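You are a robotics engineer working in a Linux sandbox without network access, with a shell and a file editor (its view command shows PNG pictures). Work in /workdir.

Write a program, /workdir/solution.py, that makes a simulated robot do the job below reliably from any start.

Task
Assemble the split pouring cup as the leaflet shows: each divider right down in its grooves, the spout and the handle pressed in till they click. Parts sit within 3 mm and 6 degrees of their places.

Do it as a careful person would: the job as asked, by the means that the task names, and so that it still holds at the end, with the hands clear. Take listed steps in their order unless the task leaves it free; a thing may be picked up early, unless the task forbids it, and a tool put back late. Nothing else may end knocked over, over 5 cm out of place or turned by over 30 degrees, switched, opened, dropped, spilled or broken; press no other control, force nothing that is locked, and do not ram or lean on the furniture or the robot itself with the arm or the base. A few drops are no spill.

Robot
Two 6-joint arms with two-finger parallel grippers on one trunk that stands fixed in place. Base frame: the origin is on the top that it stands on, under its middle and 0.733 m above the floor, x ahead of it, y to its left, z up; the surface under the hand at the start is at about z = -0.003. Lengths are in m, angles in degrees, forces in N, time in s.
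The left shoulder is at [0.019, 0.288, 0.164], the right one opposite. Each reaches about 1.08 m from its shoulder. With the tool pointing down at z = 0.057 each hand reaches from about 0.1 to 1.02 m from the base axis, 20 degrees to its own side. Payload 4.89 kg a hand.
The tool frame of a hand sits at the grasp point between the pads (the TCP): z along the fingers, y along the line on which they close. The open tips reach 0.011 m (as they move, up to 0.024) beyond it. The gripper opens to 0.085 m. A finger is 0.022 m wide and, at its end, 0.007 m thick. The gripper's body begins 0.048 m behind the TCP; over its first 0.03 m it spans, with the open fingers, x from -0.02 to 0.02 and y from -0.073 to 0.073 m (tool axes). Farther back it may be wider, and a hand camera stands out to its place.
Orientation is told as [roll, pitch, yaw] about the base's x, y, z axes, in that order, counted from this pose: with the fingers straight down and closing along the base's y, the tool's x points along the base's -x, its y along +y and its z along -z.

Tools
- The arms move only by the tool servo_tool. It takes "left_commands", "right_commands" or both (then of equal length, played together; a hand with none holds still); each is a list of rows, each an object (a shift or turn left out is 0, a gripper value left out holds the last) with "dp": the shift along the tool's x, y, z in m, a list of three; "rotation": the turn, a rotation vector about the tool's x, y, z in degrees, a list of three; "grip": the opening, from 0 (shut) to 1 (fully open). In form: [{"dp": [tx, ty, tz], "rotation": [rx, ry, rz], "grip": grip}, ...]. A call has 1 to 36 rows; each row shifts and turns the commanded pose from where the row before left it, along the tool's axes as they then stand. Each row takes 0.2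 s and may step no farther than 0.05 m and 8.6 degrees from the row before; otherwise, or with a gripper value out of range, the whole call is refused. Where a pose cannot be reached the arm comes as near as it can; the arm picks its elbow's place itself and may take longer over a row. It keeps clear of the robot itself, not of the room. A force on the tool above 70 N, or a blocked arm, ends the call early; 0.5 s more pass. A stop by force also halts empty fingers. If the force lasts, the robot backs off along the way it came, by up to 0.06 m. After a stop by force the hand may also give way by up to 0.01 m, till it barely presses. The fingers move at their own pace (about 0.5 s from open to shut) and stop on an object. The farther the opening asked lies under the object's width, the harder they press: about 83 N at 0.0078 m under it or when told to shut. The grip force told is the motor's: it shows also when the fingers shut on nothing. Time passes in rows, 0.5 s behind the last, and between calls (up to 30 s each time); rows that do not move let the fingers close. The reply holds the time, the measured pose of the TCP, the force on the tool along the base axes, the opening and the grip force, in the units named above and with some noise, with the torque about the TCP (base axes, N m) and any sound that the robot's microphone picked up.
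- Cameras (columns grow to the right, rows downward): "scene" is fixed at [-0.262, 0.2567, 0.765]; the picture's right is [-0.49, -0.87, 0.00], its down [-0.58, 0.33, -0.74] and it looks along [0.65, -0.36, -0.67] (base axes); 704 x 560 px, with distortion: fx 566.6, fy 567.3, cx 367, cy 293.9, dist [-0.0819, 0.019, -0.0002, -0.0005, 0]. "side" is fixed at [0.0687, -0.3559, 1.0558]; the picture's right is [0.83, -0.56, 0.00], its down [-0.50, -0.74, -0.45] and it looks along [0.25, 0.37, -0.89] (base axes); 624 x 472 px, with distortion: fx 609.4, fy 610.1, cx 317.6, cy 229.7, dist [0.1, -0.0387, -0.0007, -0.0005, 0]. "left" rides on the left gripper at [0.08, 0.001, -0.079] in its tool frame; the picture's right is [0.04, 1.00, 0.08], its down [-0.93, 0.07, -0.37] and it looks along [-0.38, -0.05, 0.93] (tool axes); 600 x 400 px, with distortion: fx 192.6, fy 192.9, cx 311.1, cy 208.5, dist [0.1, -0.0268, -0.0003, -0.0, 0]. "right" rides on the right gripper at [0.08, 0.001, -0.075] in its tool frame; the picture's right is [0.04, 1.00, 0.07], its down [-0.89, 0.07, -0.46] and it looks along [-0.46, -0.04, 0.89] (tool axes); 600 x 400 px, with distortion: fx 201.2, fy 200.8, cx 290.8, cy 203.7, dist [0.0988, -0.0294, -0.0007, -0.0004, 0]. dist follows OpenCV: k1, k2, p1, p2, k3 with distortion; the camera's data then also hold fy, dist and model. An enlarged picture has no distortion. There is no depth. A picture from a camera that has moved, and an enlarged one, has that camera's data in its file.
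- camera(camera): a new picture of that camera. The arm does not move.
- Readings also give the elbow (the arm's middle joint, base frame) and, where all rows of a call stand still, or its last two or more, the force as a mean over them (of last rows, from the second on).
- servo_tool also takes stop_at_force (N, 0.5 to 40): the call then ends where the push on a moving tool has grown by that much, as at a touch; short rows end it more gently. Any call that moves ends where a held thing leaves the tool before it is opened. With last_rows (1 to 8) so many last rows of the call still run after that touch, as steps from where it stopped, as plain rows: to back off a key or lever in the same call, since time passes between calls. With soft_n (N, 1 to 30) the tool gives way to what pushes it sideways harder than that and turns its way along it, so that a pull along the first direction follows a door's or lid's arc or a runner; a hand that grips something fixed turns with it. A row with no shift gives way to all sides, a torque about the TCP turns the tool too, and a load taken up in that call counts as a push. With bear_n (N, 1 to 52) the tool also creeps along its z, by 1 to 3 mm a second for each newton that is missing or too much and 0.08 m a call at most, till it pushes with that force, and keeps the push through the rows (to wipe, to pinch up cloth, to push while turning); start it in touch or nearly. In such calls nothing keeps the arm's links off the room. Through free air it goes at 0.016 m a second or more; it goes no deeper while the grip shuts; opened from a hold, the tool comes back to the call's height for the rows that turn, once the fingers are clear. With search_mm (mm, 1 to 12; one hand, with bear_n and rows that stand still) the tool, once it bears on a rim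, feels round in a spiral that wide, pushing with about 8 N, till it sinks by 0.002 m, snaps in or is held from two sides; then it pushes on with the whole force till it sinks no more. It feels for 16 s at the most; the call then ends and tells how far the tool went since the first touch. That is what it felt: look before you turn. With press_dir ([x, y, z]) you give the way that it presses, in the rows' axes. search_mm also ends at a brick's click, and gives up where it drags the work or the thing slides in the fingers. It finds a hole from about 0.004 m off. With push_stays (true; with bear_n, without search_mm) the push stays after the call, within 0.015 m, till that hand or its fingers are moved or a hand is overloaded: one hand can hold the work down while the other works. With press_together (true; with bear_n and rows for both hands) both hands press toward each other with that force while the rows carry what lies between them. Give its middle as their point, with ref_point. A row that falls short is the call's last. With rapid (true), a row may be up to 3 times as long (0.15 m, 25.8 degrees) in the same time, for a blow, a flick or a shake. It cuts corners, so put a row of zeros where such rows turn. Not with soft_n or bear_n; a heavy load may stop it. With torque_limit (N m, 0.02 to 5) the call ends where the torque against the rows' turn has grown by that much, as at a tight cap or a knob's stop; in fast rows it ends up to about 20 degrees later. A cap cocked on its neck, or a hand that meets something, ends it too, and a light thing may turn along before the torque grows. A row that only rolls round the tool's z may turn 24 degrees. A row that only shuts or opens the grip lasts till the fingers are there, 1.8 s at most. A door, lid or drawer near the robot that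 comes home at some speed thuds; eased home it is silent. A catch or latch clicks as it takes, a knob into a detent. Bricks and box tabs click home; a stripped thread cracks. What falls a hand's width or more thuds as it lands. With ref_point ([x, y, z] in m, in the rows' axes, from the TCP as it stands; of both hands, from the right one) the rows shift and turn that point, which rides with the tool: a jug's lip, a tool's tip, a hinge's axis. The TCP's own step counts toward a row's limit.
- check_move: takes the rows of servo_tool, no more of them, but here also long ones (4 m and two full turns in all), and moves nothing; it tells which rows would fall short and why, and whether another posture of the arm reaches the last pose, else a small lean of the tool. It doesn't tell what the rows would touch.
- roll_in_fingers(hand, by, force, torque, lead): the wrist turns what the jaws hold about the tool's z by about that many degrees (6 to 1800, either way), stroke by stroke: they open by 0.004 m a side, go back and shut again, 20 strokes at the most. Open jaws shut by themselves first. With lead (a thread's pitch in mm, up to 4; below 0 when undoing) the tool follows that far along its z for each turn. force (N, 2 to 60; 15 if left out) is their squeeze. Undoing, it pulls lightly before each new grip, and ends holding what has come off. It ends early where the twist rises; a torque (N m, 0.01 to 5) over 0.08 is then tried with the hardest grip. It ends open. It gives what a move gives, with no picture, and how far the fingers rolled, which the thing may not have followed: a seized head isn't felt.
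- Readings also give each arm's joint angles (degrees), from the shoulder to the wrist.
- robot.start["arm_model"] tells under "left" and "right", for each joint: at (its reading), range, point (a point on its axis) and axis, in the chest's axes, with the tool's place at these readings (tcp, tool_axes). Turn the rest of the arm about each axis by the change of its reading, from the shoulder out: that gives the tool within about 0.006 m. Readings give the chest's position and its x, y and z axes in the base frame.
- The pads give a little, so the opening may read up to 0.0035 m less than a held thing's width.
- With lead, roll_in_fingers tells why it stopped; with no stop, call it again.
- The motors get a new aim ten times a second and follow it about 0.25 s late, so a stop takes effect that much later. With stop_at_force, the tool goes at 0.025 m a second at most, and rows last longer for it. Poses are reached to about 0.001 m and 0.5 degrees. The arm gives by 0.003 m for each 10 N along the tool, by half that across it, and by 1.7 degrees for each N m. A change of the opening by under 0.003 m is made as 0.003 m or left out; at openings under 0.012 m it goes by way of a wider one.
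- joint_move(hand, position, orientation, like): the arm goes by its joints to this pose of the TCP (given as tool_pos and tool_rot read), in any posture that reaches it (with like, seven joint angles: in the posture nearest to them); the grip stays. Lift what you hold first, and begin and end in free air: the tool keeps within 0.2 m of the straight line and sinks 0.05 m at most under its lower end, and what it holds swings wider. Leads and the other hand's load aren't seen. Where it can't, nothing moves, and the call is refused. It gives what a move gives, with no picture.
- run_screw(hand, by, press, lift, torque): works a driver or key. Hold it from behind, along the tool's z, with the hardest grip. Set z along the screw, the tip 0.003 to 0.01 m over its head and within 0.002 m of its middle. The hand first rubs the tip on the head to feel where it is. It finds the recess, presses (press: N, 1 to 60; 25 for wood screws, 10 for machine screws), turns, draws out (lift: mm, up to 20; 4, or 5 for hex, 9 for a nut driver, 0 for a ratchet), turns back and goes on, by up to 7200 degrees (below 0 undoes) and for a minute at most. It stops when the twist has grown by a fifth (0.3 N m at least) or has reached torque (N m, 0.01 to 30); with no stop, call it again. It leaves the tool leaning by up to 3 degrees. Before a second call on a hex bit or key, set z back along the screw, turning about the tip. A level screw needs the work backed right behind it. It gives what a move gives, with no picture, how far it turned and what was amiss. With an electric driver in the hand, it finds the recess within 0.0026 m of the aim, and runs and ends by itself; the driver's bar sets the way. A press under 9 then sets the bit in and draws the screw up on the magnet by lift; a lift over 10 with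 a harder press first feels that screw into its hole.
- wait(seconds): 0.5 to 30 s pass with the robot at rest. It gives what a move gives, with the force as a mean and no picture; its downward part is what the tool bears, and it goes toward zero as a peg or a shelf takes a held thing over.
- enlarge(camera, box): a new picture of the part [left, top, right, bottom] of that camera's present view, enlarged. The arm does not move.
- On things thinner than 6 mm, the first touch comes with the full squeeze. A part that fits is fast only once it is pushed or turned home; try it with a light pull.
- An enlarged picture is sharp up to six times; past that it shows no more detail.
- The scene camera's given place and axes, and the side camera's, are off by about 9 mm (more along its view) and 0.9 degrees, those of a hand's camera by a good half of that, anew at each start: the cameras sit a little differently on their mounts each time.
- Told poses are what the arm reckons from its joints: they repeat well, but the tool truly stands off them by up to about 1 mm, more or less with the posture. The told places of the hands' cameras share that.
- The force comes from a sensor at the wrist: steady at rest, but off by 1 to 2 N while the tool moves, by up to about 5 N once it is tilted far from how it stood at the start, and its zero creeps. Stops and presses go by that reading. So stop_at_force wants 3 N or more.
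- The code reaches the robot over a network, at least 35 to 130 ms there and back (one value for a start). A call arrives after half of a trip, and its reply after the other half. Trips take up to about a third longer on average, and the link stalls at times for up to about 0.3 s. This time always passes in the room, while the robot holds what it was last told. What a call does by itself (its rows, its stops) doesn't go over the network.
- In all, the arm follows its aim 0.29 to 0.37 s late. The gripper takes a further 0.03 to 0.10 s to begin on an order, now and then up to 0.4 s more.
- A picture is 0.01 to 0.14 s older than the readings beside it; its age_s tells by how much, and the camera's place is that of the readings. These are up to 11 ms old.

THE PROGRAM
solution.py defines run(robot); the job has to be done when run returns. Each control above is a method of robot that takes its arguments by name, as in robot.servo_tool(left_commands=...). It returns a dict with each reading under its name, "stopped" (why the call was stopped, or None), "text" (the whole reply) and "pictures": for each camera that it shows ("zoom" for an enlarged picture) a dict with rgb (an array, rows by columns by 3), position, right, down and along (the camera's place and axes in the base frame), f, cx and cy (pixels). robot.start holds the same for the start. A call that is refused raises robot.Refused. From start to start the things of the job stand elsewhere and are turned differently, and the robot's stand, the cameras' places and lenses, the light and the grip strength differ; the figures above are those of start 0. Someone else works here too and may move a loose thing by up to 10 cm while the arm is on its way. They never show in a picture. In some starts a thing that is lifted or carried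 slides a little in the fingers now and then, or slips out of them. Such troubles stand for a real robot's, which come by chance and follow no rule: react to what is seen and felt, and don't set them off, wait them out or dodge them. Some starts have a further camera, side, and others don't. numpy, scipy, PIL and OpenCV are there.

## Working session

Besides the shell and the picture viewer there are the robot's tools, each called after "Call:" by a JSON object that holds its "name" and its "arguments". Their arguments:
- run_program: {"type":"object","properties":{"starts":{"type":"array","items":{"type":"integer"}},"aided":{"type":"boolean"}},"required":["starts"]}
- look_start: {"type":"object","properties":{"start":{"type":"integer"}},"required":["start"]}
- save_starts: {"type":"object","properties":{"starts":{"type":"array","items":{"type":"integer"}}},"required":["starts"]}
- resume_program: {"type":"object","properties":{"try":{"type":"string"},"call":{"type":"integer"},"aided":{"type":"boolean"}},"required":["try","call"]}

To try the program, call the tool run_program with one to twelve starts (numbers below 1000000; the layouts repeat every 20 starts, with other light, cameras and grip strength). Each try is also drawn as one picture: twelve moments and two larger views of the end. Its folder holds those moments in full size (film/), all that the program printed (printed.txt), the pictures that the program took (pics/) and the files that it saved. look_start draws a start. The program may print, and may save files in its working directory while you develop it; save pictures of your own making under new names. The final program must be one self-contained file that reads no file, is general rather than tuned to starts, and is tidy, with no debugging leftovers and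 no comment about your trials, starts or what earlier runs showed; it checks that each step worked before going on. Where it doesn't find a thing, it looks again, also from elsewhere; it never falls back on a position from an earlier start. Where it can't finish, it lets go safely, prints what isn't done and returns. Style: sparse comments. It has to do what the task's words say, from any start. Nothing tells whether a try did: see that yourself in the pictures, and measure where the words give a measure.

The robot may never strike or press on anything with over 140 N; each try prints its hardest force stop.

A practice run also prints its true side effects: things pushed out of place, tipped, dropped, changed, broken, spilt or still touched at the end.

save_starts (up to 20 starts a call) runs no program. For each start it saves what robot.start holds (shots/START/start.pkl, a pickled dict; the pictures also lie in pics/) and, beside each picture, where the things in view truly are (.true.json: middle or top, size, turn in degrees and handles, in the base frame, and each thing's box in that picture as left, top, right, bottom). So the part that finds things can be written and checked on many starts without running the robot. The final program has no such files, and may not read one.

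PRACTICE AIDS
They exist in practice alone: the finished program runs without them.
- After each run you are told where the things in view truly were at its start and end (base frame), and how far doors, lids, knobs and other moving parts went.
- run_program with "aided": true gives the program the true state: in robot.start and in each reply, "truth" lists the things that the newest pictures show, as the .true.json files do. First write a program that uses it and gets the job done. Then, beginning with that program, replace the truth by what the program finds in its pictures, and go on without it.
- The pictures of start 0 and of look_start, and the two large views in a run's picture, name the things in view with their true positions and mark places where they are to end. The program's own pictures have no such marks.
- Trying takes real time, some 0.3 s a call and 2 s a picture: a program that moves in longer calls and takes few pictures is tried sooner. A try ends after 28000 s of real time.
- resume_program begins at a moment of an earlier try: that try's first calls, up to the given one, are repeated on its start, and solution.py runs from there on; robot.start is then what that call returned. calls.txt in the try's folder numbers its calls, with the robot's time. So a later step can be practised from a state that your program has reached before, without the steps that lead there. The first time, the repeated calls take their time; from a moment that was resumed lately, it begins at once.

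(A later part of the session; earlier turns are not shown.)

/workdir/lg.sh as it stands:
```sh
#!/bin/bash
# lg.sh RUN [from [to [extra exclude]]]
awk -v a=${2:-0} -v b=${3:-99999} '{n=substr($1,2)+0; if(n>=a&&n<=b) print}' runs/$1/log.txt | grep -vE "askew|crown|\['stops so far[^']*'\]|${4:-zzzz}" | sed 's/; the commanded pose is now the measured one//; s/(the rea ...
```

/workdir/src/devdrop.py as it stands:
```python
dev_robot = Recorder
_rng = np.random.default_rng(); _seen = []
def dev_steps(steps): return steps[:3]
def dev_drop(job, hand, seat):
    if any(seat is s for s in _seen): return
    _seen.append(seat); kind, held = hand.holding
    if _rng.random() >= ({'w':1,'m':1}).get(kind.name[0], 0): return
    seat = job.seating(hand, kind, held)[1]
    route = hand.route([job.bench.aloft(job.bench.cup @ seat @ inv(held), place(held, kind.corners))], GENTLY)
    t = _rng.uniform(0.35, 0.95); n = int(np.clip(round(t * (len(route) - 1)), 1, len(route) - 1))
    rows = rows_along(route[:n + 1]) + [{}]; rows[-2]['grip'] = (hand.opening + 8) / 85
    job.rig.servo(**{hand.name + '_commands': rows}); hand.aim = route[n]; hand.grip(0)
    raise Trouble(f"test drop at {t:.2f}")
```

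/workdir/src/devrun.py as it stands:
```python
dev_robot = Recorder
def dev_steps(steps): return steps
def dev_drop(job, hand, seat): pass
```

Call:
{"name": "run_program", "arguments": {"starts": [112,113,114,115,116,117,118,119,100,105,110,111]}}

```text
start 112: the program ran to its end; ended at 540 s after 407 calls; force stops 0; side effects: none; picture: runs/022_start112/film.png
truly, at the start (base frame, m): wide divider middle [0.348, -0.242, 0.067], turned -94.0 degrees; medium divider middle [0.378, 0.161, 0.067], turned -94.0 degrees; medium divider middle [0.343, -0.311, 0.067], turned -94.0 degrees; narrow divider middle [0.353, -0.176, 0.067], turned -94.0 degrees; narrow divider middle [0.383, 0.229, 0.067], turned -94.0 degrees; cup spout middle [0.242, -0.204, 0.054], turned -134.0 degrees; cup handle middle [0.259, 0.216, 0.058], turned -169.0 degrees; split cup leaflet middle [0.608, -0.039, 0.132], turned -94.0 degrees; split pouring cup middle [0.365, -0.007, 0.055], turned 176.0 degrees
truly, at the end (base frame, m): wide divider middle [0.366, -0.007, 0.067], turned -4.0 degrees; medium divider middle [0.349, -0.005, 0.067], turned 176.0 degrees; medium divider middle [0.382, -0.007, 0.067], turned -4.0 degrees; narrow divider middle [0.333, -0.004, 0.067], turned -4.0 degrees; narrow divider middle [0.399, -0.009, 0.067], turned 176.0 degrees; cup spout middle [0.361, -0.08, 0.09], turned 176.0 degrees; cup handle middle [0.371, 0.072, 0.069], turned 177.0 degrees
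The cup is assembled.

start 113: the program ran to its end; ended at 547 s after 401 calls; force stops 0; side effects: none; picture: runs/022_start113/film.png
truly, at the start (base frame, m): wide divider middle [0.377, -0.219, 0.061], turned -95.0 degrees; medium divider middle [0.413, 0.16, 0.061], turned -95.0 degrees; medium divider middle [0.37, -0.284, 0.061], turned -95.0 degrees; narrow divider middle [0.383, -0.155, 0.061], turned -95.0 degrees; narrow divider middle [0.419, 0.225, 0.061], turned -95.0 degrees; cup spout middle [0.278, -0.179, 0.05], turned -135.0 degrees; cup handle middle [0.302, 0.215, 0.053], turned -170.0 degrees; split cup leaflet middle [0.629, -0.019, 0.131], turned -95.0 degrees; split pouring cup middle [0.398, 0.004, 0.051], turned 175.0 degrees; split cup work board middle [0.37, 0.006, 0.037], turned -95.0 degrees
truly, at the end (base frame, m): wide divider middle [0.399, 0.004, 0.061], turned -9.0 degrees; medium divider middle [0.414, 0.001, 0.061], turned 171.0 degrees; medium divider middle [0.384, 0.006, 0.061], turned -9.0 degrees; narrow divider middle [0.369, 0.009, 0.061], turned -9.0 degrees; narrow divider middle [0.429, -0.001, 0.061], turned 171.0 degrees; cup spout middle [0.388, -0.064, 0.083], turned 171.0 degrees; cup handle middle [0.41, 0.076, 0.063], turned 172.0 degrees
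The cup is assembled.

start 114: the program ran to its end; ended at 536 s after 406 calls; force stops 0; side effects: none; picture: runs/022_start114/film.png
truly, at the start (base frame, m): wide divider middle [0.394, -0.228, 0.056], turned -85.0 degrees; medium divider middle [0.358, 0.151, 0.056], turned -85.0 degrees; medium divider middle [0.4, -0.293, 0.056], turned -85.0 degrees; narrow divider middle [0.388, -0.164, 0.056], turned -85.0 degrees; narrow divider middle [0.352, 0.216, 0.056], turned -85.0 degrees; cup spout middle [0.282, -0.2, 0.045], turned 55.0 degrees; cup handle middle [0.239, 0.185, 0.048], turned -160.0 degrees; split cup leaflet middle [0.604, 0.017, 0.126], turned -85.0 degrees; split pouring cup middle [0.373, -0.005, 0.046], turned -175.0 degrees; split cup work board middle [0.345, -0.008, 0.032], turned -85.0 degrees
truly, at the end (base frame, m): wide divider middle [0.374, -0.006, 0.056], turned 7.0 degrees; medium divider middle [0.358, -0.007, 0.056], turned -173.0 degrees; medium divider middle [0.389, -0.003, 0.056], turned 7.0 degrees; narrow divider middle [0.343, -0.009, 0.056], turned 7.0 degrees; narrow divider middle [0.404, -0.002, 0.056], turned -173.0 degrees; cup spout middle [0.382, -0.074, 0.078], turned -173.0 degrees; cup handle middle [0.365, 0.068, 0.058], turned -173.0 degrees
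The cup is assembled.

start 115: the program ran to its end; ended at 600 s after 445 calls; force stops 0; side effects: none; picture: runs/022_start115/film.png
truly, at the start (base frame, m): wide divider middle [0.25, -0.151, 0.056], turned -104.0 degrees; medium divider middle [0.343, 0.235, 0.056], turned -104.0 degrees; medium divider middle [0.235, -0.216, 0.056], turned -104.0 degrees; narrow divider middle [0.266, -0.085, 0.056], turned -104.0 degrees; narrow divider middle [0.359, 0.301, 0.056], turned -104.0 degrees; cup spout middle [0.154, -0.095, 0.044], turned -144.0 degrees; cup handle middle [0.237, 0.308, 0.048], turned -179.0 degrees; split cup leaflet middle [0.53, 0.022, 0.123], turned -104.0 degrees; split pouring cup middle [0.305, 0.076, 0.045], turned 166.0 degrees
truly, at the end (base frame, m): wide divider middle [0.305, 0.076, 0.056], turned 167.0 degrees; medium divider middle [0.289, 0.079, 0.056], turned 167.0 degrees; medium divider middle [0.321, 0.072, 0.056], turned 167.0 degrees; narrow divider middle [0.274, 0.083, 0.056], turned 167.0 degrees; narrow divider middle [0.336, 0.068, 0.056], turned 166.0 degrees; cup spout middle [0.288, 0.006, 0.079], turned 166.0 degrees; cup handle middle [0.323, 0.15, 0.058], turned 167.0 degrees
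medium divider: stopped in row 7 (left hand): the held thing left the tool; the commanded pose is now the measured one
The cup is assembled.

start 116: the program ran to its end; ended at 567 s after 405 calls; force stops 0; side effects: none; picture: runs/022_start116/film.png
truly, at the start (base frame, m): wide divider middle [0.415, -0.219, 0.059], turned -82.0 degrees; medium divider middle [0.365, 0.158, 0.059], turned -82.0 degrees; medium divider middle [0.424, -0.283, 0.059], turned -82.0 degrees; narrow divider middle [0.407, -0.154, 0.059], turned -82.0 degrees; narrow divider middle [0.357, 0.223, 0.059], turned -82.0 degrees; cup spout middle [0.31, -0.202, 0.047], turned -122.0 degrees; cup handle middle [0.245, 0.187, 0.051], turned -157.0 degrees; split cup leaflet middle [0.621, 0.023, 0.129], turned -82.0 degrees; split pouring cup middle [0.386, 0.003, 0.048], turned -172.0 degrees; split cup work board middle [0.358, 0.0, 0.034], turned -82.0 degrees
truly, at the end (base frame, m): wide divider middle [0.386, 0.003, 0.059], turned 10.0 degrees; medium divider middle [0.371, 0.001, 0.059], turned -170.0 degrees; medium divider middle [0.402, 0.006, 0.059], turned 10.0 degrees; narrow divider middle [0.417, 0.008, 0.059], turned 10.0 degrees; narrow divider middle [0.356, -0.002, 0.059], turned -170.0 degrees; cup spout middle [0.399, -0.065, 0.081], turned -171.0 degrees; cup handle middle [0.373, 0.075, 0.061], turned -169.0 degrees
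The cup is assembled.

start 117: the program ran to its end; ended at 559 s after 417 calls; force stops 0; side effects: none; picture: runs/022_start117/film.png
truly, at the start (base frame, m): wide divider middle [0.355, -0.181, 0.064], turned -99.0 degrees; medium divider middle [0.416, 0.22, 0.064], turned -99.0 degrees; medium divider middle [0.345, -0.249, 0.064], turned -99.0 degrees; narrow divider middle [0.366, -0.113, 0.064], turned -99.0 degrees; narrow divider middle [0.426, 0.288, 0.064], turned -99.0 degrees; cup spout middle [0.253, -0.133, 0.051], turned -139.0 degrees; cup handle middle [0.301, 0.285, 0.055], turned -174.0 degrees; split cup leaflet middle [0.63, 0.004, 0.129], turned -99.0 degrees; split pouring cup middle [0.391, 0.055, 0.052], turned 171.0 degrees; split cup work board middle [0.362, 0.059, 0.037], turned -99.0 degrees
truly, at the end (base frame, m): wide divider middle [0.392, 0.055, 0.064], turned -11.0 degrees; medium divider middle [0.375, 0.058, 0.064], turned 169.0 degrees; medium divider middle [0.408, 0.052, 0.064], turned -11.0 degrees; narrow divider middle [0.359, 0.062, 0.064], turned -11.0 degrees; narrow divider middle [0.424, 0.049, 0.064], turned 169.0 degrees; cup spout middle [0.378, -0.017, 0.087], turned 169.0 degrees; cup handle middle [0.406, 0.132, 0.066], turned 170.0 degrees
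The cup is assembled.

start 118: the program ran to its end; ended at 598 s after 448 calls; force stops 0; side effects: none; picture: runs/022_start118/film.png
truly, at the start (base frame, m): wide divider middle [0.275, -0.186, 0.058], turned -104.0 degrees; medium divider middle [0.37, 0.195, 0.058], turned -104.0 degrees; medium divider middle [0.259, -0.251, 0.058], turned -104.0 degrees; narrow divider middle [0.291, -0.121, 0.058], turned -104.0 degrees; narrow divider middle [0.386, 0.26, 0.058], turned -104.0 degrees; cup spout middle [0.175, -0.12, 0.046], turned 36.0 degrees; cup handle middle [0.265, 0.268, 0.05], turned -179.0 degrees; split cup leaflet middle [0.555, -0.018, 0.126], turned -104.0 degrees; split pouring cup middle [0.331, 0.038, 0.047], turned 166.0 degrees; split cup work board middle [0.303, 0.045, 0.032], turned -104.0 degrees
truly, at the end (base frame, m): wide divider middle [0.331, 0.038, 0.058], turned 165.0 degrees; medium divider middle [0.316, 0.041, 0.058], turned 165.0 degrees; medium divider middle [0.347, 0.033, 0.058], turned 165.0 degrees; narrow divider middle [0.301, 0.045, 0.058], turned 165.0 degrees; narrow divider middle [0.361, 0.029, 0.058], turned 165.0 degrees; cup spout middle [0.313, -0.031, 0.08], turned 165.0 degrees; cup handle middle [0.351, 0.111, 0.06], turned 166.0 degrees
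narrow divider: stopped in row 7 (left hand): the held thing left the tool; the commanded pose is now the measured one
The cup is assembled.

start 119: the program ran to its end; ended at 620 s after 417 calls; force stops 0; side effects: none; picture: runs/022_start119/film.png
truly, at the start (base frame, m): wide divider middle [0.281, -0.176, 0.063], turned -104.0 degrees; medium divider middle [0.376, 0.212, 0.063], turned -104.0 degrees; medium divider middle [0.264, -0.242, 0.063], turned -104.0 degrees; narrow divider middle [0.297, -0.11, 0.063], turned -104.0 degrees; narrow divider middle [0.393, 0.278, 0.063], turned -104.0 degrees; cup spout middle [0.184, -0.119, 0.05], turned -144.0 degrees; cup handle middle [0.27, 0.286, 0.054], turned -179.0 degrees; split cup leaflet middle [0.571, -0.02, 0.129], turned -104.0 degrees; split pouring cup middle [0.337, 0.052, 0.051], turned 166.0 degrees; split cup work board middle [0.308, 0.059, 0.037], turned -104.0 degrees
truly, at the end (base frame, m): wide divider middle [0.337, 0.052, 0.063], turned 166.0 degrees; medium divider middle [0.321, 0.055, 0.063], turned 166.0 degrees; medium divider middle [0.353, 0.048, 0.063], turned 166.0 degrees; narrow divider middle [0.368, 0.044, 0.063], turned 166.0 degrees; narrow divider middle [0.305, 0.059, 0.063], turned 166.0 degrees; cup spout middle [0.32, -0.019, 0.086], turned 167.0 degrees; cup handle middle [0.356, 0.126, 0.065], turned 166.0 degrees
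The cup is assembled.

start 100: the program ran to its end; ended at 613 s after 420 calls; force stops 0; side effects: none; picture: runs/022_start100/film.png
truly, at the start (base frame, m): wide divider middle [0.382, -0.267, 0.06], turned -75.0 degrees; medium divider middle [0.285, 0.105, 0.06], turned -75.0 degrees; medium divider middle [0.399, -0.331, 0.06], turned -75.0 degrees; narrow divider middle [0.365, -0.204, 0.06], turned -75.0 degrees; narrow divider middle [0.268, 0.169, 0.06], turned -75.0 degrees; cup spout middle [0.274, -0.264, 0.048], turned -115.0 degrees; cup handle middle [0.16, 0.119, 0.052], turned -150.0 degrees; split cup leaflet middle [0.549, 0.01, 0.129], turned -75.0 degrees; split pouring cup middle [0.325, -0.048, 0.049], turned -165.0 degrees; split cup work board middle [0.297, -0.055, 0.035], turned -75.0 degrees
truly, at the end (base frame, m): wide divider middle [0.325, -0.047, 0.06], turned 14.0 degrees; medium divider middle [0.34, -0.043, 0.06], turned 14.0 degrees; medium divider middle [0.31, -0.051, 0.06], turned 14.0 degrees; narrow divider middle [0.295, -0.054, 0.06], turned 14.0 degrees; narrow divider middle [0.354, -0.041, 0.06], turned 14.0 degrees; cup spout middle [0.341, -0.115, 0.082], turned -166.0 degrees; cup handle middle [0.307, 0.024, 0.062], turned -167.0 degrees
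The cup is assembled.

start 105: the program ran to its end; ended at 574 s after 424 calls; force stops 0; side effects: none; picture: runs/022_start105/film.png
truly, at the start (base frame, m): wide divider middle [0.278, -0.19, 0.055], turned -104.0 degrees; medium divider middle [0.373, 0.191, 0.055], turned -104.0 degrees; medium divider middle [0.262, -0.255, 0.055], turned -104.0 degrees; narrow divider middle [0.294, -0.124, 0.055], turned -104.0 degrees; narrow divider middle [0.389, 0.256, 0.055], turned -104.0 degrees; cup spout middle [0.184, -0.134, 0.043], turned -144.0 degrees; cup handle middle [0.268, 0.264, 0.047], turned -179.0 degrees; split cup leaflet middle [0.558, -0.021, 0.123], turned -104.0 degrees; split pouring cup middle [0.334, 0.034, 0.044], turned 166.0 degrees
truly, at the end (base frame, m): wide divider middle [0.335, 0.035, 0.055], turned 167.0 degrees; medium divider middle [0.319, 0.039, 0.055], turned 167.0 degrees; medium divider middle [0.35, 0.031, 0.055], turned 167.0 degrees; narrow divider middle [0.304, 0.042, 0.055], turned 167.0 degrees; narrow divider middle [0.365, 0.027, 0.055], turned 167.0 degrees; cup spout middle [0.318, -0.035, 0.078], turned 167.0 degrees; cup handle middle [0.351, 0.108, 0.057], turned 167.0 degrees
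The cup is assembled.

start 110: the program ran to its end; ended at 550 s after 417 calls; force stops 0; side effects: none; picture: runs/022_start110/film.png
truly, at the start (base frame, m): wide divider middle [0.407, -0.129, 0.063], turned -86.0 degrees; medium divider middle [0.377, 0.266, 0.063], turned -86.0 degrees; medium divider middle [0.412, -0.197, 0.063], turned -86.0 degrees; narrow divider middle [0.402, -0.062, 0.063], turned -86.0 degrees; narrow divider middle [0.371, 0.333, 0.063], turned -86.0 degrees; cup spout middle [0.299, -0.108, 0.051], turned -126.0 degrees; cup handle middle [0.253, 0.301, 0.055], turned -161.0 degrees; split cup leaflet middle [0.621, 0.119, 0.131], turned -86.0 degrees; split pouring cup middle [0.389, 0.101, 0.052], turned -176.0 degrees; split cup work board middle [0.36, 0.099, 0.038], turned -86.0 degrees
truly, at the end (base frame, m): wide divider middle [0.39, 0.1, 0.063], turned 6.0 degrees; medium divider middle [0.374, 0.099, 0.063], turned -174.0 degrees; medium divider middle [0.406, 0.102, 0.063], turned 6.0 degrees; narrow divider middle [0.421, 0.104, 0.063], turned -174.0 degrees; narrow divider middle [0.358, 0.097, 0.063], turned -174.0 degrees; cup spout middle [0.398, 0.029, 0.086], turned -174.0 degrees; cup handle middle [0.382, 0.177, 0.065], turned -174.0 degrees
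The cup is assembled.

start 111: the program ran to its end; ended at 628 s after 446 calls; force stops 0; side effects: none; picture: runs/022_start111/film.png
truly, at the start (base frame, m): wide divider middle [0.373, -0.259, 0.059], turned -77.0 degrees; medium divider middle [0.287, 0.119, 0.059], turned -77.0 degrees; medium divider middle [0.387, -0.324, 0.059], turned -77.0 degrees; narrow divider middle [0.358, -0.195, 0.059], turned -77.0 degrees; narrow divider middle [0.272, 0.184, 0.059], turned -77.0 degrees; cup spout middle [0.255, -0.245, 0.047], turned 63.0 degrees; cup handle middle [0.162, 0.137, 0.051], turned -152.0 degrees; split cup leaflet middle [0.548, 0.015, 0.128], turned -77.0 degrees; split pouring cup middle [0.322, -0.037, 0.048], turned -167.0 degrees; split cup work board middle [0.295, -0.043, 0.034], turned -77.0 degrees
truly, at the end (base frame, m): wide divider middle [0.322, -0.036, 0.059], turned 14.0 degrees; medium divider middle [0.306, -0.039, 0.059], turned -166.0 degrees; medium divider middle [0.337, -0.032, 0.059], turned 14.0 degrees; narrow divider middle [0.352, -0.028, 0.059], turned 14.0 degrees; narrow divider middle [0.291, -0.043, 0.059], turned 14.0 degrees; cup spout middle [0.339, -0.104, 0.082], turned -166.0 degrees; cup handle middle [0.304, 0.037, 0.061], turned -167.0 degrees
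medium divider: stopped in row 1 (right hand): the held thing left the tool; the commanded pose is now the measured one
The cup is assembled.
```

```bash
cd /workdir && ls && wc -l src/* && cat mk.sh mkdrop.py lq.sh
```

```text
__pycache__
ba1.py
base.py
cal9.npy
ed.py
edge.py
evalcup.py
ex1.py
ex2.py
ex3.py
ex4.py
ex5.py
ex6.py
ex7.py
fits.pkl
fitshape.py
geo.py
hm.py
hole.py
last.py
lf.py
lg.sh
lq.sh
m1.py
m2.py
m3.py
mk.sh
mkdrop.py
mont.py
off.py
old_p5.py
old_p6.py
old_p6b.py
old_p6c.py
pics
rec.py
room.py
room2.py
runs
shots
show.py
showcup.py
solution.py
src
start0
t1.py
t10.py
t2.py
t3.py
t4.py
t5.py
t6.py
t7.py
t8.py
t9.py
tl.py
v
   36 src/dev.py
   13 src/devdrop.py
   40 src/devexp.py
    3 src/devrun.py
   98 src/p1_base.py
  212 src/p2_shapes.py
  212 src/p3_view.py
  156 src/p4_parts.py
  207 src/p5_robot.py
  242 src/p6_bench.py
  138 src/p7_terrain.py
  443 src/p8_job.py
 1800 total
#!/bin/bash
cd /workdir; cat src/p[1-9]_*.py src/dev.py ${1:-src/devrun.py} > solution.py; python3 -m py_compile solution.py
"""mkdrop.py 'steps expr' 'drop-prob dict' lo hi"""
import sys,os
open('src/devdrop.py','w').write(f'''dev_robot = Recorder
_rng = np.random.default_rng(); _seen = []
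def dev_steps(steps): return {sys.argv[1]}
def dev_drop(job, hand, seat):
    if any(seat is s for s in _seen): return
    _seen.append(seat); kind, held = hand.holding
    if _rng.random() >= ({sys.argv[2]}).get(kind.name[0], 0): return
    seat = job.seating(hand, kind, held)[1]
    route = hand.route([job.bench.aloft(job.bench.cup @ seat @ inv(held), place(held, kind.corners))], GENTLY)
    t = _rng.uniform({sys.argv[3]}, {sys.argv[4]}); n = int(np.clip(round(t * (len(route) - 1)), 1, len(route) - 1))
    rows = rows_along(route[:n + 1]) + [{{}}]; rows[-2]['grip'] = (hand.opening + 8) / 85
    job.rig.servo(**{{hand.name + '_commands': rows}}); hand.aim = route[n]; hand.grip(0)
    raise Trouble(f"test drop at {{t:.2f}}")
''')
os.system('./mk.sh src/devdrop.py')
#!/bin/bash
# the recovery steps of a log, briefly
./lg.sh $1 ${2:-0} ${3:-99999} "push|lumps|pre |released|cup moved|held |fall short|down|terrain|hindrance 0 \[|SHORT|meeting|thud|>> .*stopped|way out \[ 0. +0. 25" | python3 -c "
import sys,re
L=[l.rstrip() for l in sys.stdin]; out=[]
def sh(l): return sum(map(float,re.search(r'\[([\d. ]+)\] d',l).group(1).split()))
for l in L:
    k=l.split()[1]
    if out and k==out[-1].split()[1] and (k in('plan','slide','touch') or k=='find' and l.split()[0]==out[-1].split()[0]):
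        if k!='find' or sh(l)>sh(out[-1]): out[-1]=l
    elif k=='slide' and len(out)>1 and out[-1].split()[1]=='plan' and out[-2].split()[1]=='slide': out[-2:]=[l]
    else: out.append(l)
print('\n'.join(re.sub(r'(\d\d)\.\d+',r'\1',l)[:115] for l in out))"
```

```bash
cd /workdir && cat src/p1_* src/p2_* src/p3_*
```

```text
"""Assembles the split pouring cup.

Lengths are in mm and angles in degrees. A pose is a 4 x 4 matrix, in the base frame unless named otherwise.
"""
import copy
import itertools
from collections import namedtuple
from functools import cached_property, lru_cache

import cv2
import numpy as np
from numpy.linalg import inv, norm
from scipy.ndimage import distance_transform_edt, grey_erosion, label, map_coordinates
from scipy.optimize import least_squares, minimize
from scipy.spatial import ConvexHull
from scipy.spatial.transform import Rotation

X, Y, Z = np.eye(3)
DOWN = np.diag([-1.0, 1.0, -1.0, 1.0])


class Trouble(Exception):
    """A step didn't work; it may be tried again."""


class CupMoved(Trouble):
    pass


class Lost(Exception):
    """The job can't go on."""


Find = namedtuple("Find", "frame floor views")
Hold = namedtuple("Hold", "kind held")
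Grasp = namedtuple("Grasp", "hand grip tool")


def cheapest(options):
    return sorted(options, key=lambda option: option[0])


# ---------------------------------------------------------------- poses

def pose(at=(0, 0, 0), turn=(0, 0, 0)):
    result = np.eye(4)
    result[:3, :3] = cv2.Rodrigues(np.radians(np.asarray(turn, float)))[0]
    result[:3, 3] = at
    return result


def place(frame, points):
    return np.asarray(points, float) @ frame[:3, :3].T + frame[:3, 3]


def from_axes(at, y, z):
    result = pose(at)
    result[:3, :3] = np.stack([np.cross(y, z), y, z], 1)
    return result


def height(frame):
    return frame[2, 3]


def tilt(frame):
    return angle_between(frame[:3, 2], Z)


def turn_of(frame):
    return Rotation.from_matrix(frame[:3, :3]).as_rotvec(degrees=True)


def unit(vectors):
    return vectors / np.maximum(norm(vectors, axis=-1, keepdims=True), 1e-9)


def heading(vector):
    return np.degrees(np.arctan2(vector[1], vector[0]))


def toward(yaw):
    yaw = np.radians(yaw)
    return np.stack([np.cos(yaw), np.sin(yaw), 0 * yaw], -1)


def angle_between(a, b):
    return np.degrees(np.arccos(np.clip(unit(a) @ unit(b), -1, 1)))


def wrap(angle):
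    return (angle + 180) % 360 - 180


def tool_pose(at, yaw, pitch=0):
    return pose(at, yaw * Z) @ pose(turn=pitch * Y) @ DOWN


# ---------------------------------------------------------------- shapes
# A shape is a list of convex pieces at nominal size; the kit's scale is measured on the cup.
# The cup's frame lies in the middle of its rim, with y toward the handle's socket.

RIM_OUT, RIM_IN, CUP_HEIGHT, CUP_DEPTH = 50.25, 47.45, 76.0, 72.2
SOCKET_DROP, SOCKET_END, SOCKET_HOLE, SOCKET_WALL, SPOUT_SOCKET, HANDLE_SOCKET = 3.6, 66.0, 58.0, 4.05, 12.35, 10.4
GROOVE_PITCH, TAB_TOP, PEG_LENGTH, BOARD_THICKNESS, STAND_HEIGHT = 15.7, 90.3, 19.0, 15.0, 28.0


def lattice(*axes):
    return np.stack(np.meshgrid(*axes, indexing="ij"), -1).astype(float)


def box(xs, ys, zs):
    return lattice(xs, ys, zs).reshape(-1, 3)


def loft(*levels):
    """The hull of centred rectangles, each given as (half length, half width, height)."""
    return np.vstack([box((-x, x), (-y, y), z) for x, y, z in levels])


def rounded_box(xs, ys, zs, cut=1.65):
    spans = np.array([xs, ys, zs], float)
    return np.vstack([box(*(spans + np.outer(1 - axis, (cut, -cut)))) for axis in (X, Y, Z)])


def placed(frame, shape):
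    return [place(frame, piece) for piece in shape]


def filled(shape, spacing):
    """Points all through the shape."""
    points = []
    for piece in shape:
        grid = box(*(np.linspace(a, b, int((b - a) / spacing) + 2) for a, b in zip(piece.min(0), piece.max(0))))
        faces = ConvexHull(piece).equations
        points += [piece, grid[(grid @ faces[:, :3].T + faces[:, 3]).max(1) < 0.1]]
    return np.vstack(points)


def cup_edges():
    """Points on the outline of the cup's bright top faces, and the way into the face from each."""
    ring = toward(np.arange(0, 360, 3.0))
    free = ring[np.abs(ring[:, 0]) > 0.28]
    points, inward = [RIM_OUT * free, RIM_IN * ring], [-free, ring]
    for side, half in ((-1, SPOUT_SOCKET), (1, HANDLE_SOCKET)):
        hole = half - SOCKET_WALL
        across, outside, inside = np.linspace(-0.85, 0.85, 8), np.linspace(53, 65, 10), np.linspace(55.4, 60.3, 8)
        for xs, ys, way in ((half * across, SOCKET_END, -Y), (half, outside, -X), (-half, outside, X),
                            (hole * across, 54.3, -Y), (hole * across, 61.5, Y), (hole, inside, X), (-hole, inside, -X)):
            points.append(box(xs, side * ys, -SOCKET_DROP))
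            inward.append(np.tile(way * (1, side, 1), (len(points[-1]), 1)))
    return np.vstack(points), np.vstack(inward)


CUP_POINTS, CUP_INWARD = cup_edges()
CUP_SHAPE = [np.vstack([RIM_OUT * toward(np.arange(0, 360, 15)) - drop * Z for drop in (0, CUP_HEIGHT)]),
             box((-SPOUT_SOCKET, SPOUT_SOCKET), (-SOCKET_END, SOCKET_END), (-28, -SOCKET_DROP))]


def cup_solid():
    """Points all through the cup's wall and sockets."""
    points = filled(CUP_SHAPE, 2)
    return points[norm(points[:, :2], axis=1) > RIM_IN - 1]


CUP_SOLID = cup_solid()
CUP_BLOCKS = filled([place(pose(turn=yaw * Z), box((52, 70), (-13, 13), (0, 20))) for yaw in range(0, 360, 90)], 2)


def tip_reach(opening):
    """How far the finger tips stand beyond the TCP."""
    return np.interp(opening, (0, 15, 38, 50, 65, 75, 85), (24, 24, 23, 21.5, 18.3, 15.2, 11))


def gripper_shape(opening):
    gap, tip = opening / 2, tip_reach(opening)
    pad = box((-11, 11), (gap, gap + 7.5), (tip - 38, tip))
    back = box((-7.5, 7.5), (gap + 7, gap + 14), (tip - 38, tip - 7))
    knuckle = np.vstack([box((-14, 14), (gap, gap + 17), tip - 38), box((-20, 20), (gap, gap + 36), tip - 54)])
    link = np.vstack([box((-20, 20), (gap, gap + 36), tip - 54), box((-20, 20), (gap / 2, 52 + gap / 2), -60)])
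    body, camera = box((-38, 38), (-45, 45), (-290, -60)), box((38, 108), (-30, 30), (-110, -70))
    return [piece * (1, side, 1) for side in (-1, 1) for piece in (pad, back, knuckle, link)] + [body, camera]


@lru_cache
def gripper_points(*openings):
    shapes = [gripper_shape(opening) for opening in openings]
    return np.vstack([filled(shape[:-2], 7) for shape in shapes] + [filled(shapes[0][-2:], 18)])


def clashes(points, width, opening, margin):
    """How many of these points, in the tool's frame, the gripper meets as it closes from opening to width."""
    met = np.zeros(len(points), bool)
    for shut, wide in zip(gripper_shape(width + 2 * margin + 1), gripper_shape(opening)):
        swept = np.vstack([shut, wide])
        met |= ((points > swept.min(0) - margin) & (points < swept.max(0) + margin)).all(1)
    return met.sum()


# ---------------------------------------------------------------- the kit

Colour = namedtuple("Colour", "hues channels vivid")
YELLOW, BLUE = Colour((24, 90), "gb", (0.34, 0.6)), Colour((200, 270), "br", (0.25, 0.25))
RED, GREEN = Colour((-50, 28), "rg", (0.44, 0.55)), Colour((110, 199), "gr", (0.25, 0.25))

# A place to pinch a part: the fingers close along across, come along way, and reach past the point by a depth.
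Pinch = namedtuple("Pinch", "point across way width depths leans cost", defaults=[0])


class Grip:
    """One way to hold a part, as the tool's pose in the part's frame."""

    def __init__(self, pinch, scale, depth, lean, roll):
        self.width = scale * pinch.width
        self.opening = min(self.width + (8 if self.width < 3 else 12), 85)
        self.cost = pinch.cost + 4 * (pinch.depths[0] - depth) + 15 * abs(lean) / max(*np.abs(pinch.leans), 1)
        frame = from_axes(scale * np.array(pinch.point), pinch.across, pinch.way)
        self.tool = frame @ pose(turn=lean * Y) @ pose((depth - tip_reach(self.width)) * Z, roll * Z)


def grips_at(pinches, scale):
    return [Grip(pinch, scale, *way) for pinch in pinches for way in itertools.product(pinch.depths, pinch.leans, (0, 180))]


def lowest_point(tool, opening):
    return place(tool, np.vstack(gripper_shape(opening)))[:, 2].min()


def tips_over(spot, yaw, pitch, opening):
    return tool_pose(spot + 8 * Z, yaw, pitch) @ pose(-tip_reach(opening) * Z)


class Kind:
    """A kind of part. It goes in along its -z, held by one of its grips; spare grips only serve to pick it up."""

    def __init__(self, name, scale, shape, colour, pinches, spare_pinches, depth, crown):
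        self.name, self.colour, self.vivid = name, colour, colour and colour.vivid[0]
        self.is_divider = "divider" in name
        self.depth, self.crown = scale * depth, scale * np.array(crown)
        self.shape = [scale * piece for piece in shape]
        self.corners, self.points = np.vstack(self.shape), filled(self.shape, 4)
        self.middle = (self.corners.min(0) + self.corners.max(0)) / 2
        self.grips = [grip for grip in grips_at(pinches, scale) if lowest_point(grip.tool, grip.width) > self.depth - 45]
        self.spare_grips = [grip for grip in grips_at(spare_pinches, scale)
                            if not clashes(place(inv(grip.tool), self.points), grip.width, grip.opening, 0.5)]

    def nudge(self, x):
        return pose(self.middle + x[:3], x[3:]) @ pose(-self.middle)


def tab_pinches(depths, leans, cost=0):
    return [Pinch((0, 0, 85), X, side * Y, 29.6, depths, leans, cost) for side in (-1, 1)]


def divider(name, scale, width, colour):
    half = width / 2
    shape = [loft((half - 3, 0.5, 0), (half, 1.2, 3.3), (half, 1.2, CUP_DEPTH)),
             loft((15.1, 1.2, CUP_DEPTH - 1), (13.2, 1.2, TAB_TOP - 2.8), (10.8, 1.2, TAB_TOP))]
    wide, slight = (-50, -25, 0, 25, 50), (-20, 0, 20)
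    pinches = [Pinch((0, 0, 83), Y, -Z, 2.4, (8.5, 0), (-15, 0, 15))]
    spares = [Pinch((0, 0, 6), Y, Z, 2.4, (12,), wide)] + tab_pinches((12, 7, 4), slight, 30)
    for side in (-1, 1):
        pinches += [Pinch((side * (half - 6), 0, z), side * Y, -Z, 2.4, (8,), leans, cost)
                    for z, leans, cost in ((66, (0, 25, 50), 40), (52, (45, 65), 60))]
        spares += [Pinch((side * (half - 6), 0, z), Y, -side * X, 2.4, (12,), wide) for z in (10, 30, 50)]
        spares += [Pinch((x * end, 0, CUP_DEPTH / 2), Z, side * Y, CUP_DEPTH, (16, 11, 6), slight)
                   for x in (29, 38) for end in (-1, 1) if x < half]
        spares += [Pinch((0, 0, z), X, side * Y, width, (16, 11, 6), slight) for z in (14, 36, 58) if width < 72]
        spares += [Pinch((0, side * 8, 83), X, -Z, 29.4, (7,), (0,), 60)]
    return Kind(f"{name} divider", scale, shape, colour, pinches, spares, CUP_DEPTH, (0, 0, TAB_TOP))


def peg(half):
    return loft((1.5, half - 1.3, -PEG_LENGTH), (2.8, half, 2.5 - PEG_LENGTH), (2.8, half, 1))


def spout(scale):
    rear, knee, nose = (-7, 18.95, 17), (11.45, 18.95, 17), (32.1, 7.6, 7.5)
    floor = np.vstack([box(x, (-y, y), (0, 3.65)) for x, y, _ in (rear, knee, nose)])
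    walls = [np.vstack([box(x, (side * y, side * (y - 2.8)), (1, z)) for x, y, z in ends])
             for side in (-1, 1) for ends in ((rear, knee), (knee, nose))]
    pinches = [Pinch((2, 0, 10.5), Y, -Z, 37.9, (6,), leans, cost) for leans, cost in (((-15, 0, 15), 0), ((30, 45), 40))]
    pinches += [Pinch((-1, side * 17.55, 12), Y, -Z, 2.8, (4,), (-15, 0, 15), 60) for side in (-1, 1)]
    spares = [Pinch((0, 0, -14), across, Z, width, (5, 2), range(-90, 91, 15)) for across, width in ((X, 5.6), (Y, 15.1))]
    return Kind("spout", scale, [peg(7.55), floor] + walls, GREEN, pinches, spares, PEG_LENGTH, (2, 0, 3.65))


def handle(scale):
    shape = [peg(5.75), rounded_box((-5.35, 39.6), (-7.45, 7.45), (0, 12)),
             rounded_box((28.6, 39.6), (-7.45, 7.45), (-54.85, 12))]
    pinches = [Pinch((10, 0, 6.5), Y, -Z, 14.9, (4.5,), (-15, 0, 15))]
    spares = [Pinch((34.1, 0, z), across, Z, width, (5, 2), range(-135, 136, 15))
              for across, width in ((X, 11), (Y, 14.9)) for z in (-30, -46)]
    return Kind("handle", scale, shape, None, pinches, spares, PEG_LENGTH, (2, 0, 12))


SOCKET_PINCH = Pinch((0, SOCKET_END - 3, -10), X, -Z, 2 * HANDLE_SOCKET, (6,), (0,))


def leaflet_steps(scale):
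    """The parts in the leaflet's order, each with its seat in the cup's frame."""
    steps = []
    for kind, grooves in ((divider("wide", scale, 94.3, YELLOW), (0,)),
                          (divider("medium", scale, 87.4, BLUE), (-1, 1)),
                          (divider("narrow", scale, 67.4, RED), (-2, 2))):
        steps += [(kind, pose(scale * (groove * GROOVE_PITCH * X - CUP_DEPTH * Z), 90 * Z)) for groove in grooves]
    return steps + [(kind, pose(scale * (side * SOCKET_HOLE * Y - SOCKET_DROP * Z), side * 90 * Z))
                    for kind, side in ((spout(scale), -1), (handle(scale), 1))]


# ---------------------------------------------------------------- pictures

def camera_pose(picture):
    frame = pose(1000 * np.asarray(picture["position"]))
    axes = np.stack([picture["right"], picture["down"], picture["along"]], 1)
    frame[:3, :3] = Rotation.from_matrix(axes).as_matrix()
    return frame


def sample(image, pixels):
    return map_coordinates(image, [pixels[..., 1], pixels[..., 0]], order=1, cval=np.nan)


class View:
    """An enlarged picture of a hand camera."""

    def __init__(self, picture, hand):
        self.hand = hand
        self.told = camera_pose(picture)
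        self.f = picture["f"]
        self.centre = np.array([picture["cx"], picture["cy"]]) - 0.5
        self.rgb = cv2.GaussianBlur(np.asarray(picture["rgb"], np.float32), (0, 0), 0.8)
        self.size = np.array(self.rgb.shape[1::-1])
        self.grey = self.rgb.mean(2)
        self.hidden = np.zeros_like(self.grey)
        self.tints = {}

    @cached_property
    def balanced(self):
        """The colours, with the grey board at (1, 1, 1)."""
        return (self.rgb / self.hand.white).astype(np.float32)

    @cached_property
    def hsv(self):
        return cv2.split(cv2.cvtColor(self.balanced, cv2.COLOR_RGB2HSV))

    @property
    def pose(self):
        return pose(self.hand.offset) @ self.told @ self.hand.camera_error

    def project(self, points):
        local = place(inv(self.pose), points)
        return self.f * local[..., :2] / np.maximum(local[..., 2:], 5) + self.centre

    def colours(self, pixels):
        return np.stack([sample(self.rgb[..., i], pixels) for i in range(3)], -1)

    def pixel_size(self, points):
        return place(inv(self.pose), points)[..., 2] / self.f

    def hiding(self, pieces, margin=5):
        """The same view, with what these pieces may cover marked as hidden."""
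        view = copy.copy(self)
        view.hidden = np.maximum(self.hidden, cover(self, pieces, margin))
        return view


def peaks(scores, steps):
    """For each row: where it peaks, to a fraction of a step, and how high (0 if it has no peak)."""
    scores = np.nan_to_num(scores)
    rows, best = np.arange(len(scores)), scores[:, 1:-1].argmax(1) + 1
    before, top, after = (scores[rows, best + i] for i in (-1, 0, 1))
    fraction = np.clip((after - before) / np.maximum(2 * top - before - after, 1e-9) / 2, -0.5, 0.5)
    return steps[best] + fraction * (steps[1] - steps[0]), np.where(top >= np.maximum(before, after), top, 0)


class Edges:
    """Points of a model, matched with the edges that one view shows for them."""

    def __init__(self, view, points, pixels, normals, found):
        self.view, self.sought = view, len(found)
        self.points, self.pixels, self.normals = points[found], pixels[found], normals[found]

    def gaps(self, frame, scale=1.0):
        points = place(frame, scale * self.points)
        return ((self.view.project(points) - self.pixels) * self.normals).sum(1) * self.view.pixel_size(points)

    def share(self, frame, scale=1.0, within=0.6):
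        """The share of the sought points that lie on an edge."""
        return (np.abs(self.gaps(frame, scale)) < within).sum() / max(self.sought, 40)


def soften(gaps, width):
    """Residuals whose squares add up to a loss that shrugs off outliers."""
    return np.sign(gaps) * width * np.sqrt(np.log1p((gaps / width) ** 2))


def draw(image, pixel_sets):
    for pixels in pixel_sets:
        corners = np.clip(8 * pixels, -30000, 30000).astype(np.int32)
        cv2.fillConvexPoly(image, cv2.convexHull(corners), 1, shift=3)
    return image


def cover(view, pieces, margin):
    mask = draw(np.zeros(view.grey.shape, np.uint8), [view.project(piece) for piece in pieces])
    return cv2.dilate(mask, np.ones((2 * margin + 1,) * 2, np.uint8)).astype(np.float32)


# ---------------------------------------------------------------- seeing the cup

def find_ring(view, middle, reach, step):
    """The best thin bright ring of about the rim's size, level with middle: (score up to 1, centre, radius)."""
    kernel_half = int(60 / step)
    half = int(reach / step) + kernel_half
    xs, ys = np.meshgrid(*[np.arange(-half, half + 1) * step] * 2)
    pixels = view.project(middle + np.stack([xs, ys, 0 * xs], -1)).astype(np.float32)
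    flat = cv2.remap(np.log(view.rgb.min(2) + 30), pixels, None, cv2.INTER_LINEAR, borderMode=cv2.BORDER_REPLICATE)
    ridge = cv2.GaussianBlur(flat, (0, 0), 0.6 / step) - cv2.GaussianBlur(flat, (0, 0), 2.5 / step)
    ridge = np.clip(ridge / 0.04, -1, 1)
    inner = slice(half - kernel_half, half + kernel_half + 1)
    distance = np.hypot(xs, ys)[inner, inner]
    rings = []
    for radius in np.arange(41, 59, step / 2):
        kernel = (np.abs(distance - radius) < 0.9).astype(np.float32)
        _, score, _, at = cv2.minMaxLoc(cv2.matchTemplate(ridge, kernel / kernel.sum(), cv2.TM_CCORR))
        rings.append((score, middle + np.append(np.array(at) - half + kernel_half, 0) * step, radius))
    return max(rings, key=lambda ring: ring[0])


def cup_normals(view, frame, scale):
    pixels = view.project(place(frame, scale * CUP_POINTS))
    along, inward = (view.project(place(frame, scale * CUP_POINTS + 0.1 * way)) - pixels
                     for way in (np.cross(CUP_INWARD, Z), CUP_INWARD))
    normals = unit(along[:, ::-1] * (1, -1))
    return pixels, normals * np.sign((normals * inward).sum(1, keepdims=True))


def match_cup(view, frame, scale, reach):
    pixels, normals = cup_normals(view, frame, scale)
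    reach = max(reach / view.pixel_size(frame[:3, 3]), 1.5)
    steps = np.arange(-reach - 1, reach + 1.01, 0.5)
    profiles = sample(view.grey, pixels[:, None] + steps[:, None] * normals[:, None])
    offsets, strength = peaks(profiles[:, 2:] - profiles[:, :-2], steps[1:-1])
    seen = np.isfinite(profiles).all(1) & (sample(view.hidden, pixels) == 0)
    pixels = pixels + offsets[:, None] * normals
    return Edges(view, CUP_POINTS[seen], pixels[seen], normals[seen], strength[seen] > 2.5)


def find_cup_turn(views, frames, scales, turns):
    """The turn of these frames, one for each view, at which the outlines of the two unlike sockets fit best."""
    sockets = CUP_POINTS[:, 2] < 0

    def contrast(turn):
        total = 0
        for view, frame, scale in zip(views, frames, scales):
            frame = frame @ pose(turn=turn * Z)
            inside, outside = (view.project(place(frame, scale * (CUP_POINTS + way * CUP_INWARD)[sockets]))
                               for way in (0.9, -0.9))
            steps = sample(view.grey, inside) - sample(view.grey, outside)
            total += np.nansum(np.clip(steps, -12, 12) * (1 - sample(view.hidden, inside)))
        return total

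    return max(turns, key=contrast)


def fit_cup(views, frame, scale, reaches, axes):
    """Shifts the cup onto its edges and turns it about these axes: (pose, the least share of edges met in a view)."""
    for reach in reaches:
        matches = [match_cup(view, frame, scale, reach) for view in views]

        def residuals(x):
            trial = frame @ pose(x[:3], x[3:] * axes)
            return np.concatenate([soften(m.gaps(trial, scale), reach / 5) for m in matches] + [0.05 * x])

        x = least_squares(residuals, np.zeros(6), max_nfev=20).x
        frame = frame @ pose(x[:3], x[3:] * axes)
    return frame, min(m.share(frame, scale) for m in matches)


def track_cup(views, upright, scale, turning):
    """Finds the cup near this pose, standing or tipped on its foot's edge: (pose, share of edges met)."""
    cup, share = fit_cup(views, upright, scale, (3, 1.5, 0.8), 0)
    if share < 0.75:
        feet = [upright @ pose(scale * (RIM_OUT * toward(yaw) - CUP_HEIGHT * Z), yaw * Z) for yaw in range(0, 360, 45)]
        guesses = [foot @ pose((-lean / 2, 0, 0), lean * Y) @ inv(foot) @ upright for foot in feet for lean in (4, 9)]
        tipped = max((fit_cup(views, guess, scale, (4, 2.5, 1.5, 0.8), X + Y) for guess in guesses), key=lambda fit: fit[1])
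        if tipped[1] > share + 0.15:
            cup, share = tipped
    if turning:
        turn = find_cup_turn(views, [cup] * len(views), [scale] * len(views), np.arange(-25, 25, 0.5))
        return fit_cup(views, cup @ pose(turn=turn * Z), scale, (1.5, 0.8), Z)
    return cup, share


def calibrate(hands, views, rings):
    """Fits the cup together with the errors of both hands and their cameras: (pose, scale, share of edges met)."""
    _, centres, radii = zip(*rings)
    scales = 2 * np.array(radii) / (RIM_OUT + RIM_IN)
    yaw = find_cup_turn(views, [pose(centre) for centre in centres], scales, np.arange(-180, 180, 0.5))
    matches = [match_cup(view, fit_cup([view], pose(centre, yaw * Z), scale, (1.5, 0.8), Z)[0], scale, 0.8)
               for view, centre, scale in zip(views, centres, scales)]

    def unpack(x):
        for hand, error in zip(hands, (x[:6], x[6:12])):
            hand.camera_error, hand.offset = pose(error[:3], error[3:]), hand.side * x[12:15]
        return pose(x[15:18], x[18] * Z), x[19] / 100

    def residuals(x):
        frame, scale = unpack(x)
        spread = np.array([5, 5, 5, 0.5, 0.5, 0.5] * 2 + [0.5] * 3)
        return np.concatenate([soften(m.gaps(frame, scale), 0.3) for m in matches] + [x[:15] / spread])

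    x = np.concatenate([np.zeros(15), np.mean(centres, 0), [yaw, 100]])
    x = least_squares(lambda x: np.concatenate([m.gaps(*unpack(x)) for m in matches] + [x[:15] / 5]), x).x
    for _ in range(2):
        x = least_squares(residuals, x, max_nfev=30).x
        frame, scale = unpack(x)
        matches = [match_cup(view, frame, scale, 0.8) for view in views]
    return frame, scale, np.mean([m.share(frame, scale) for m in matches])
```

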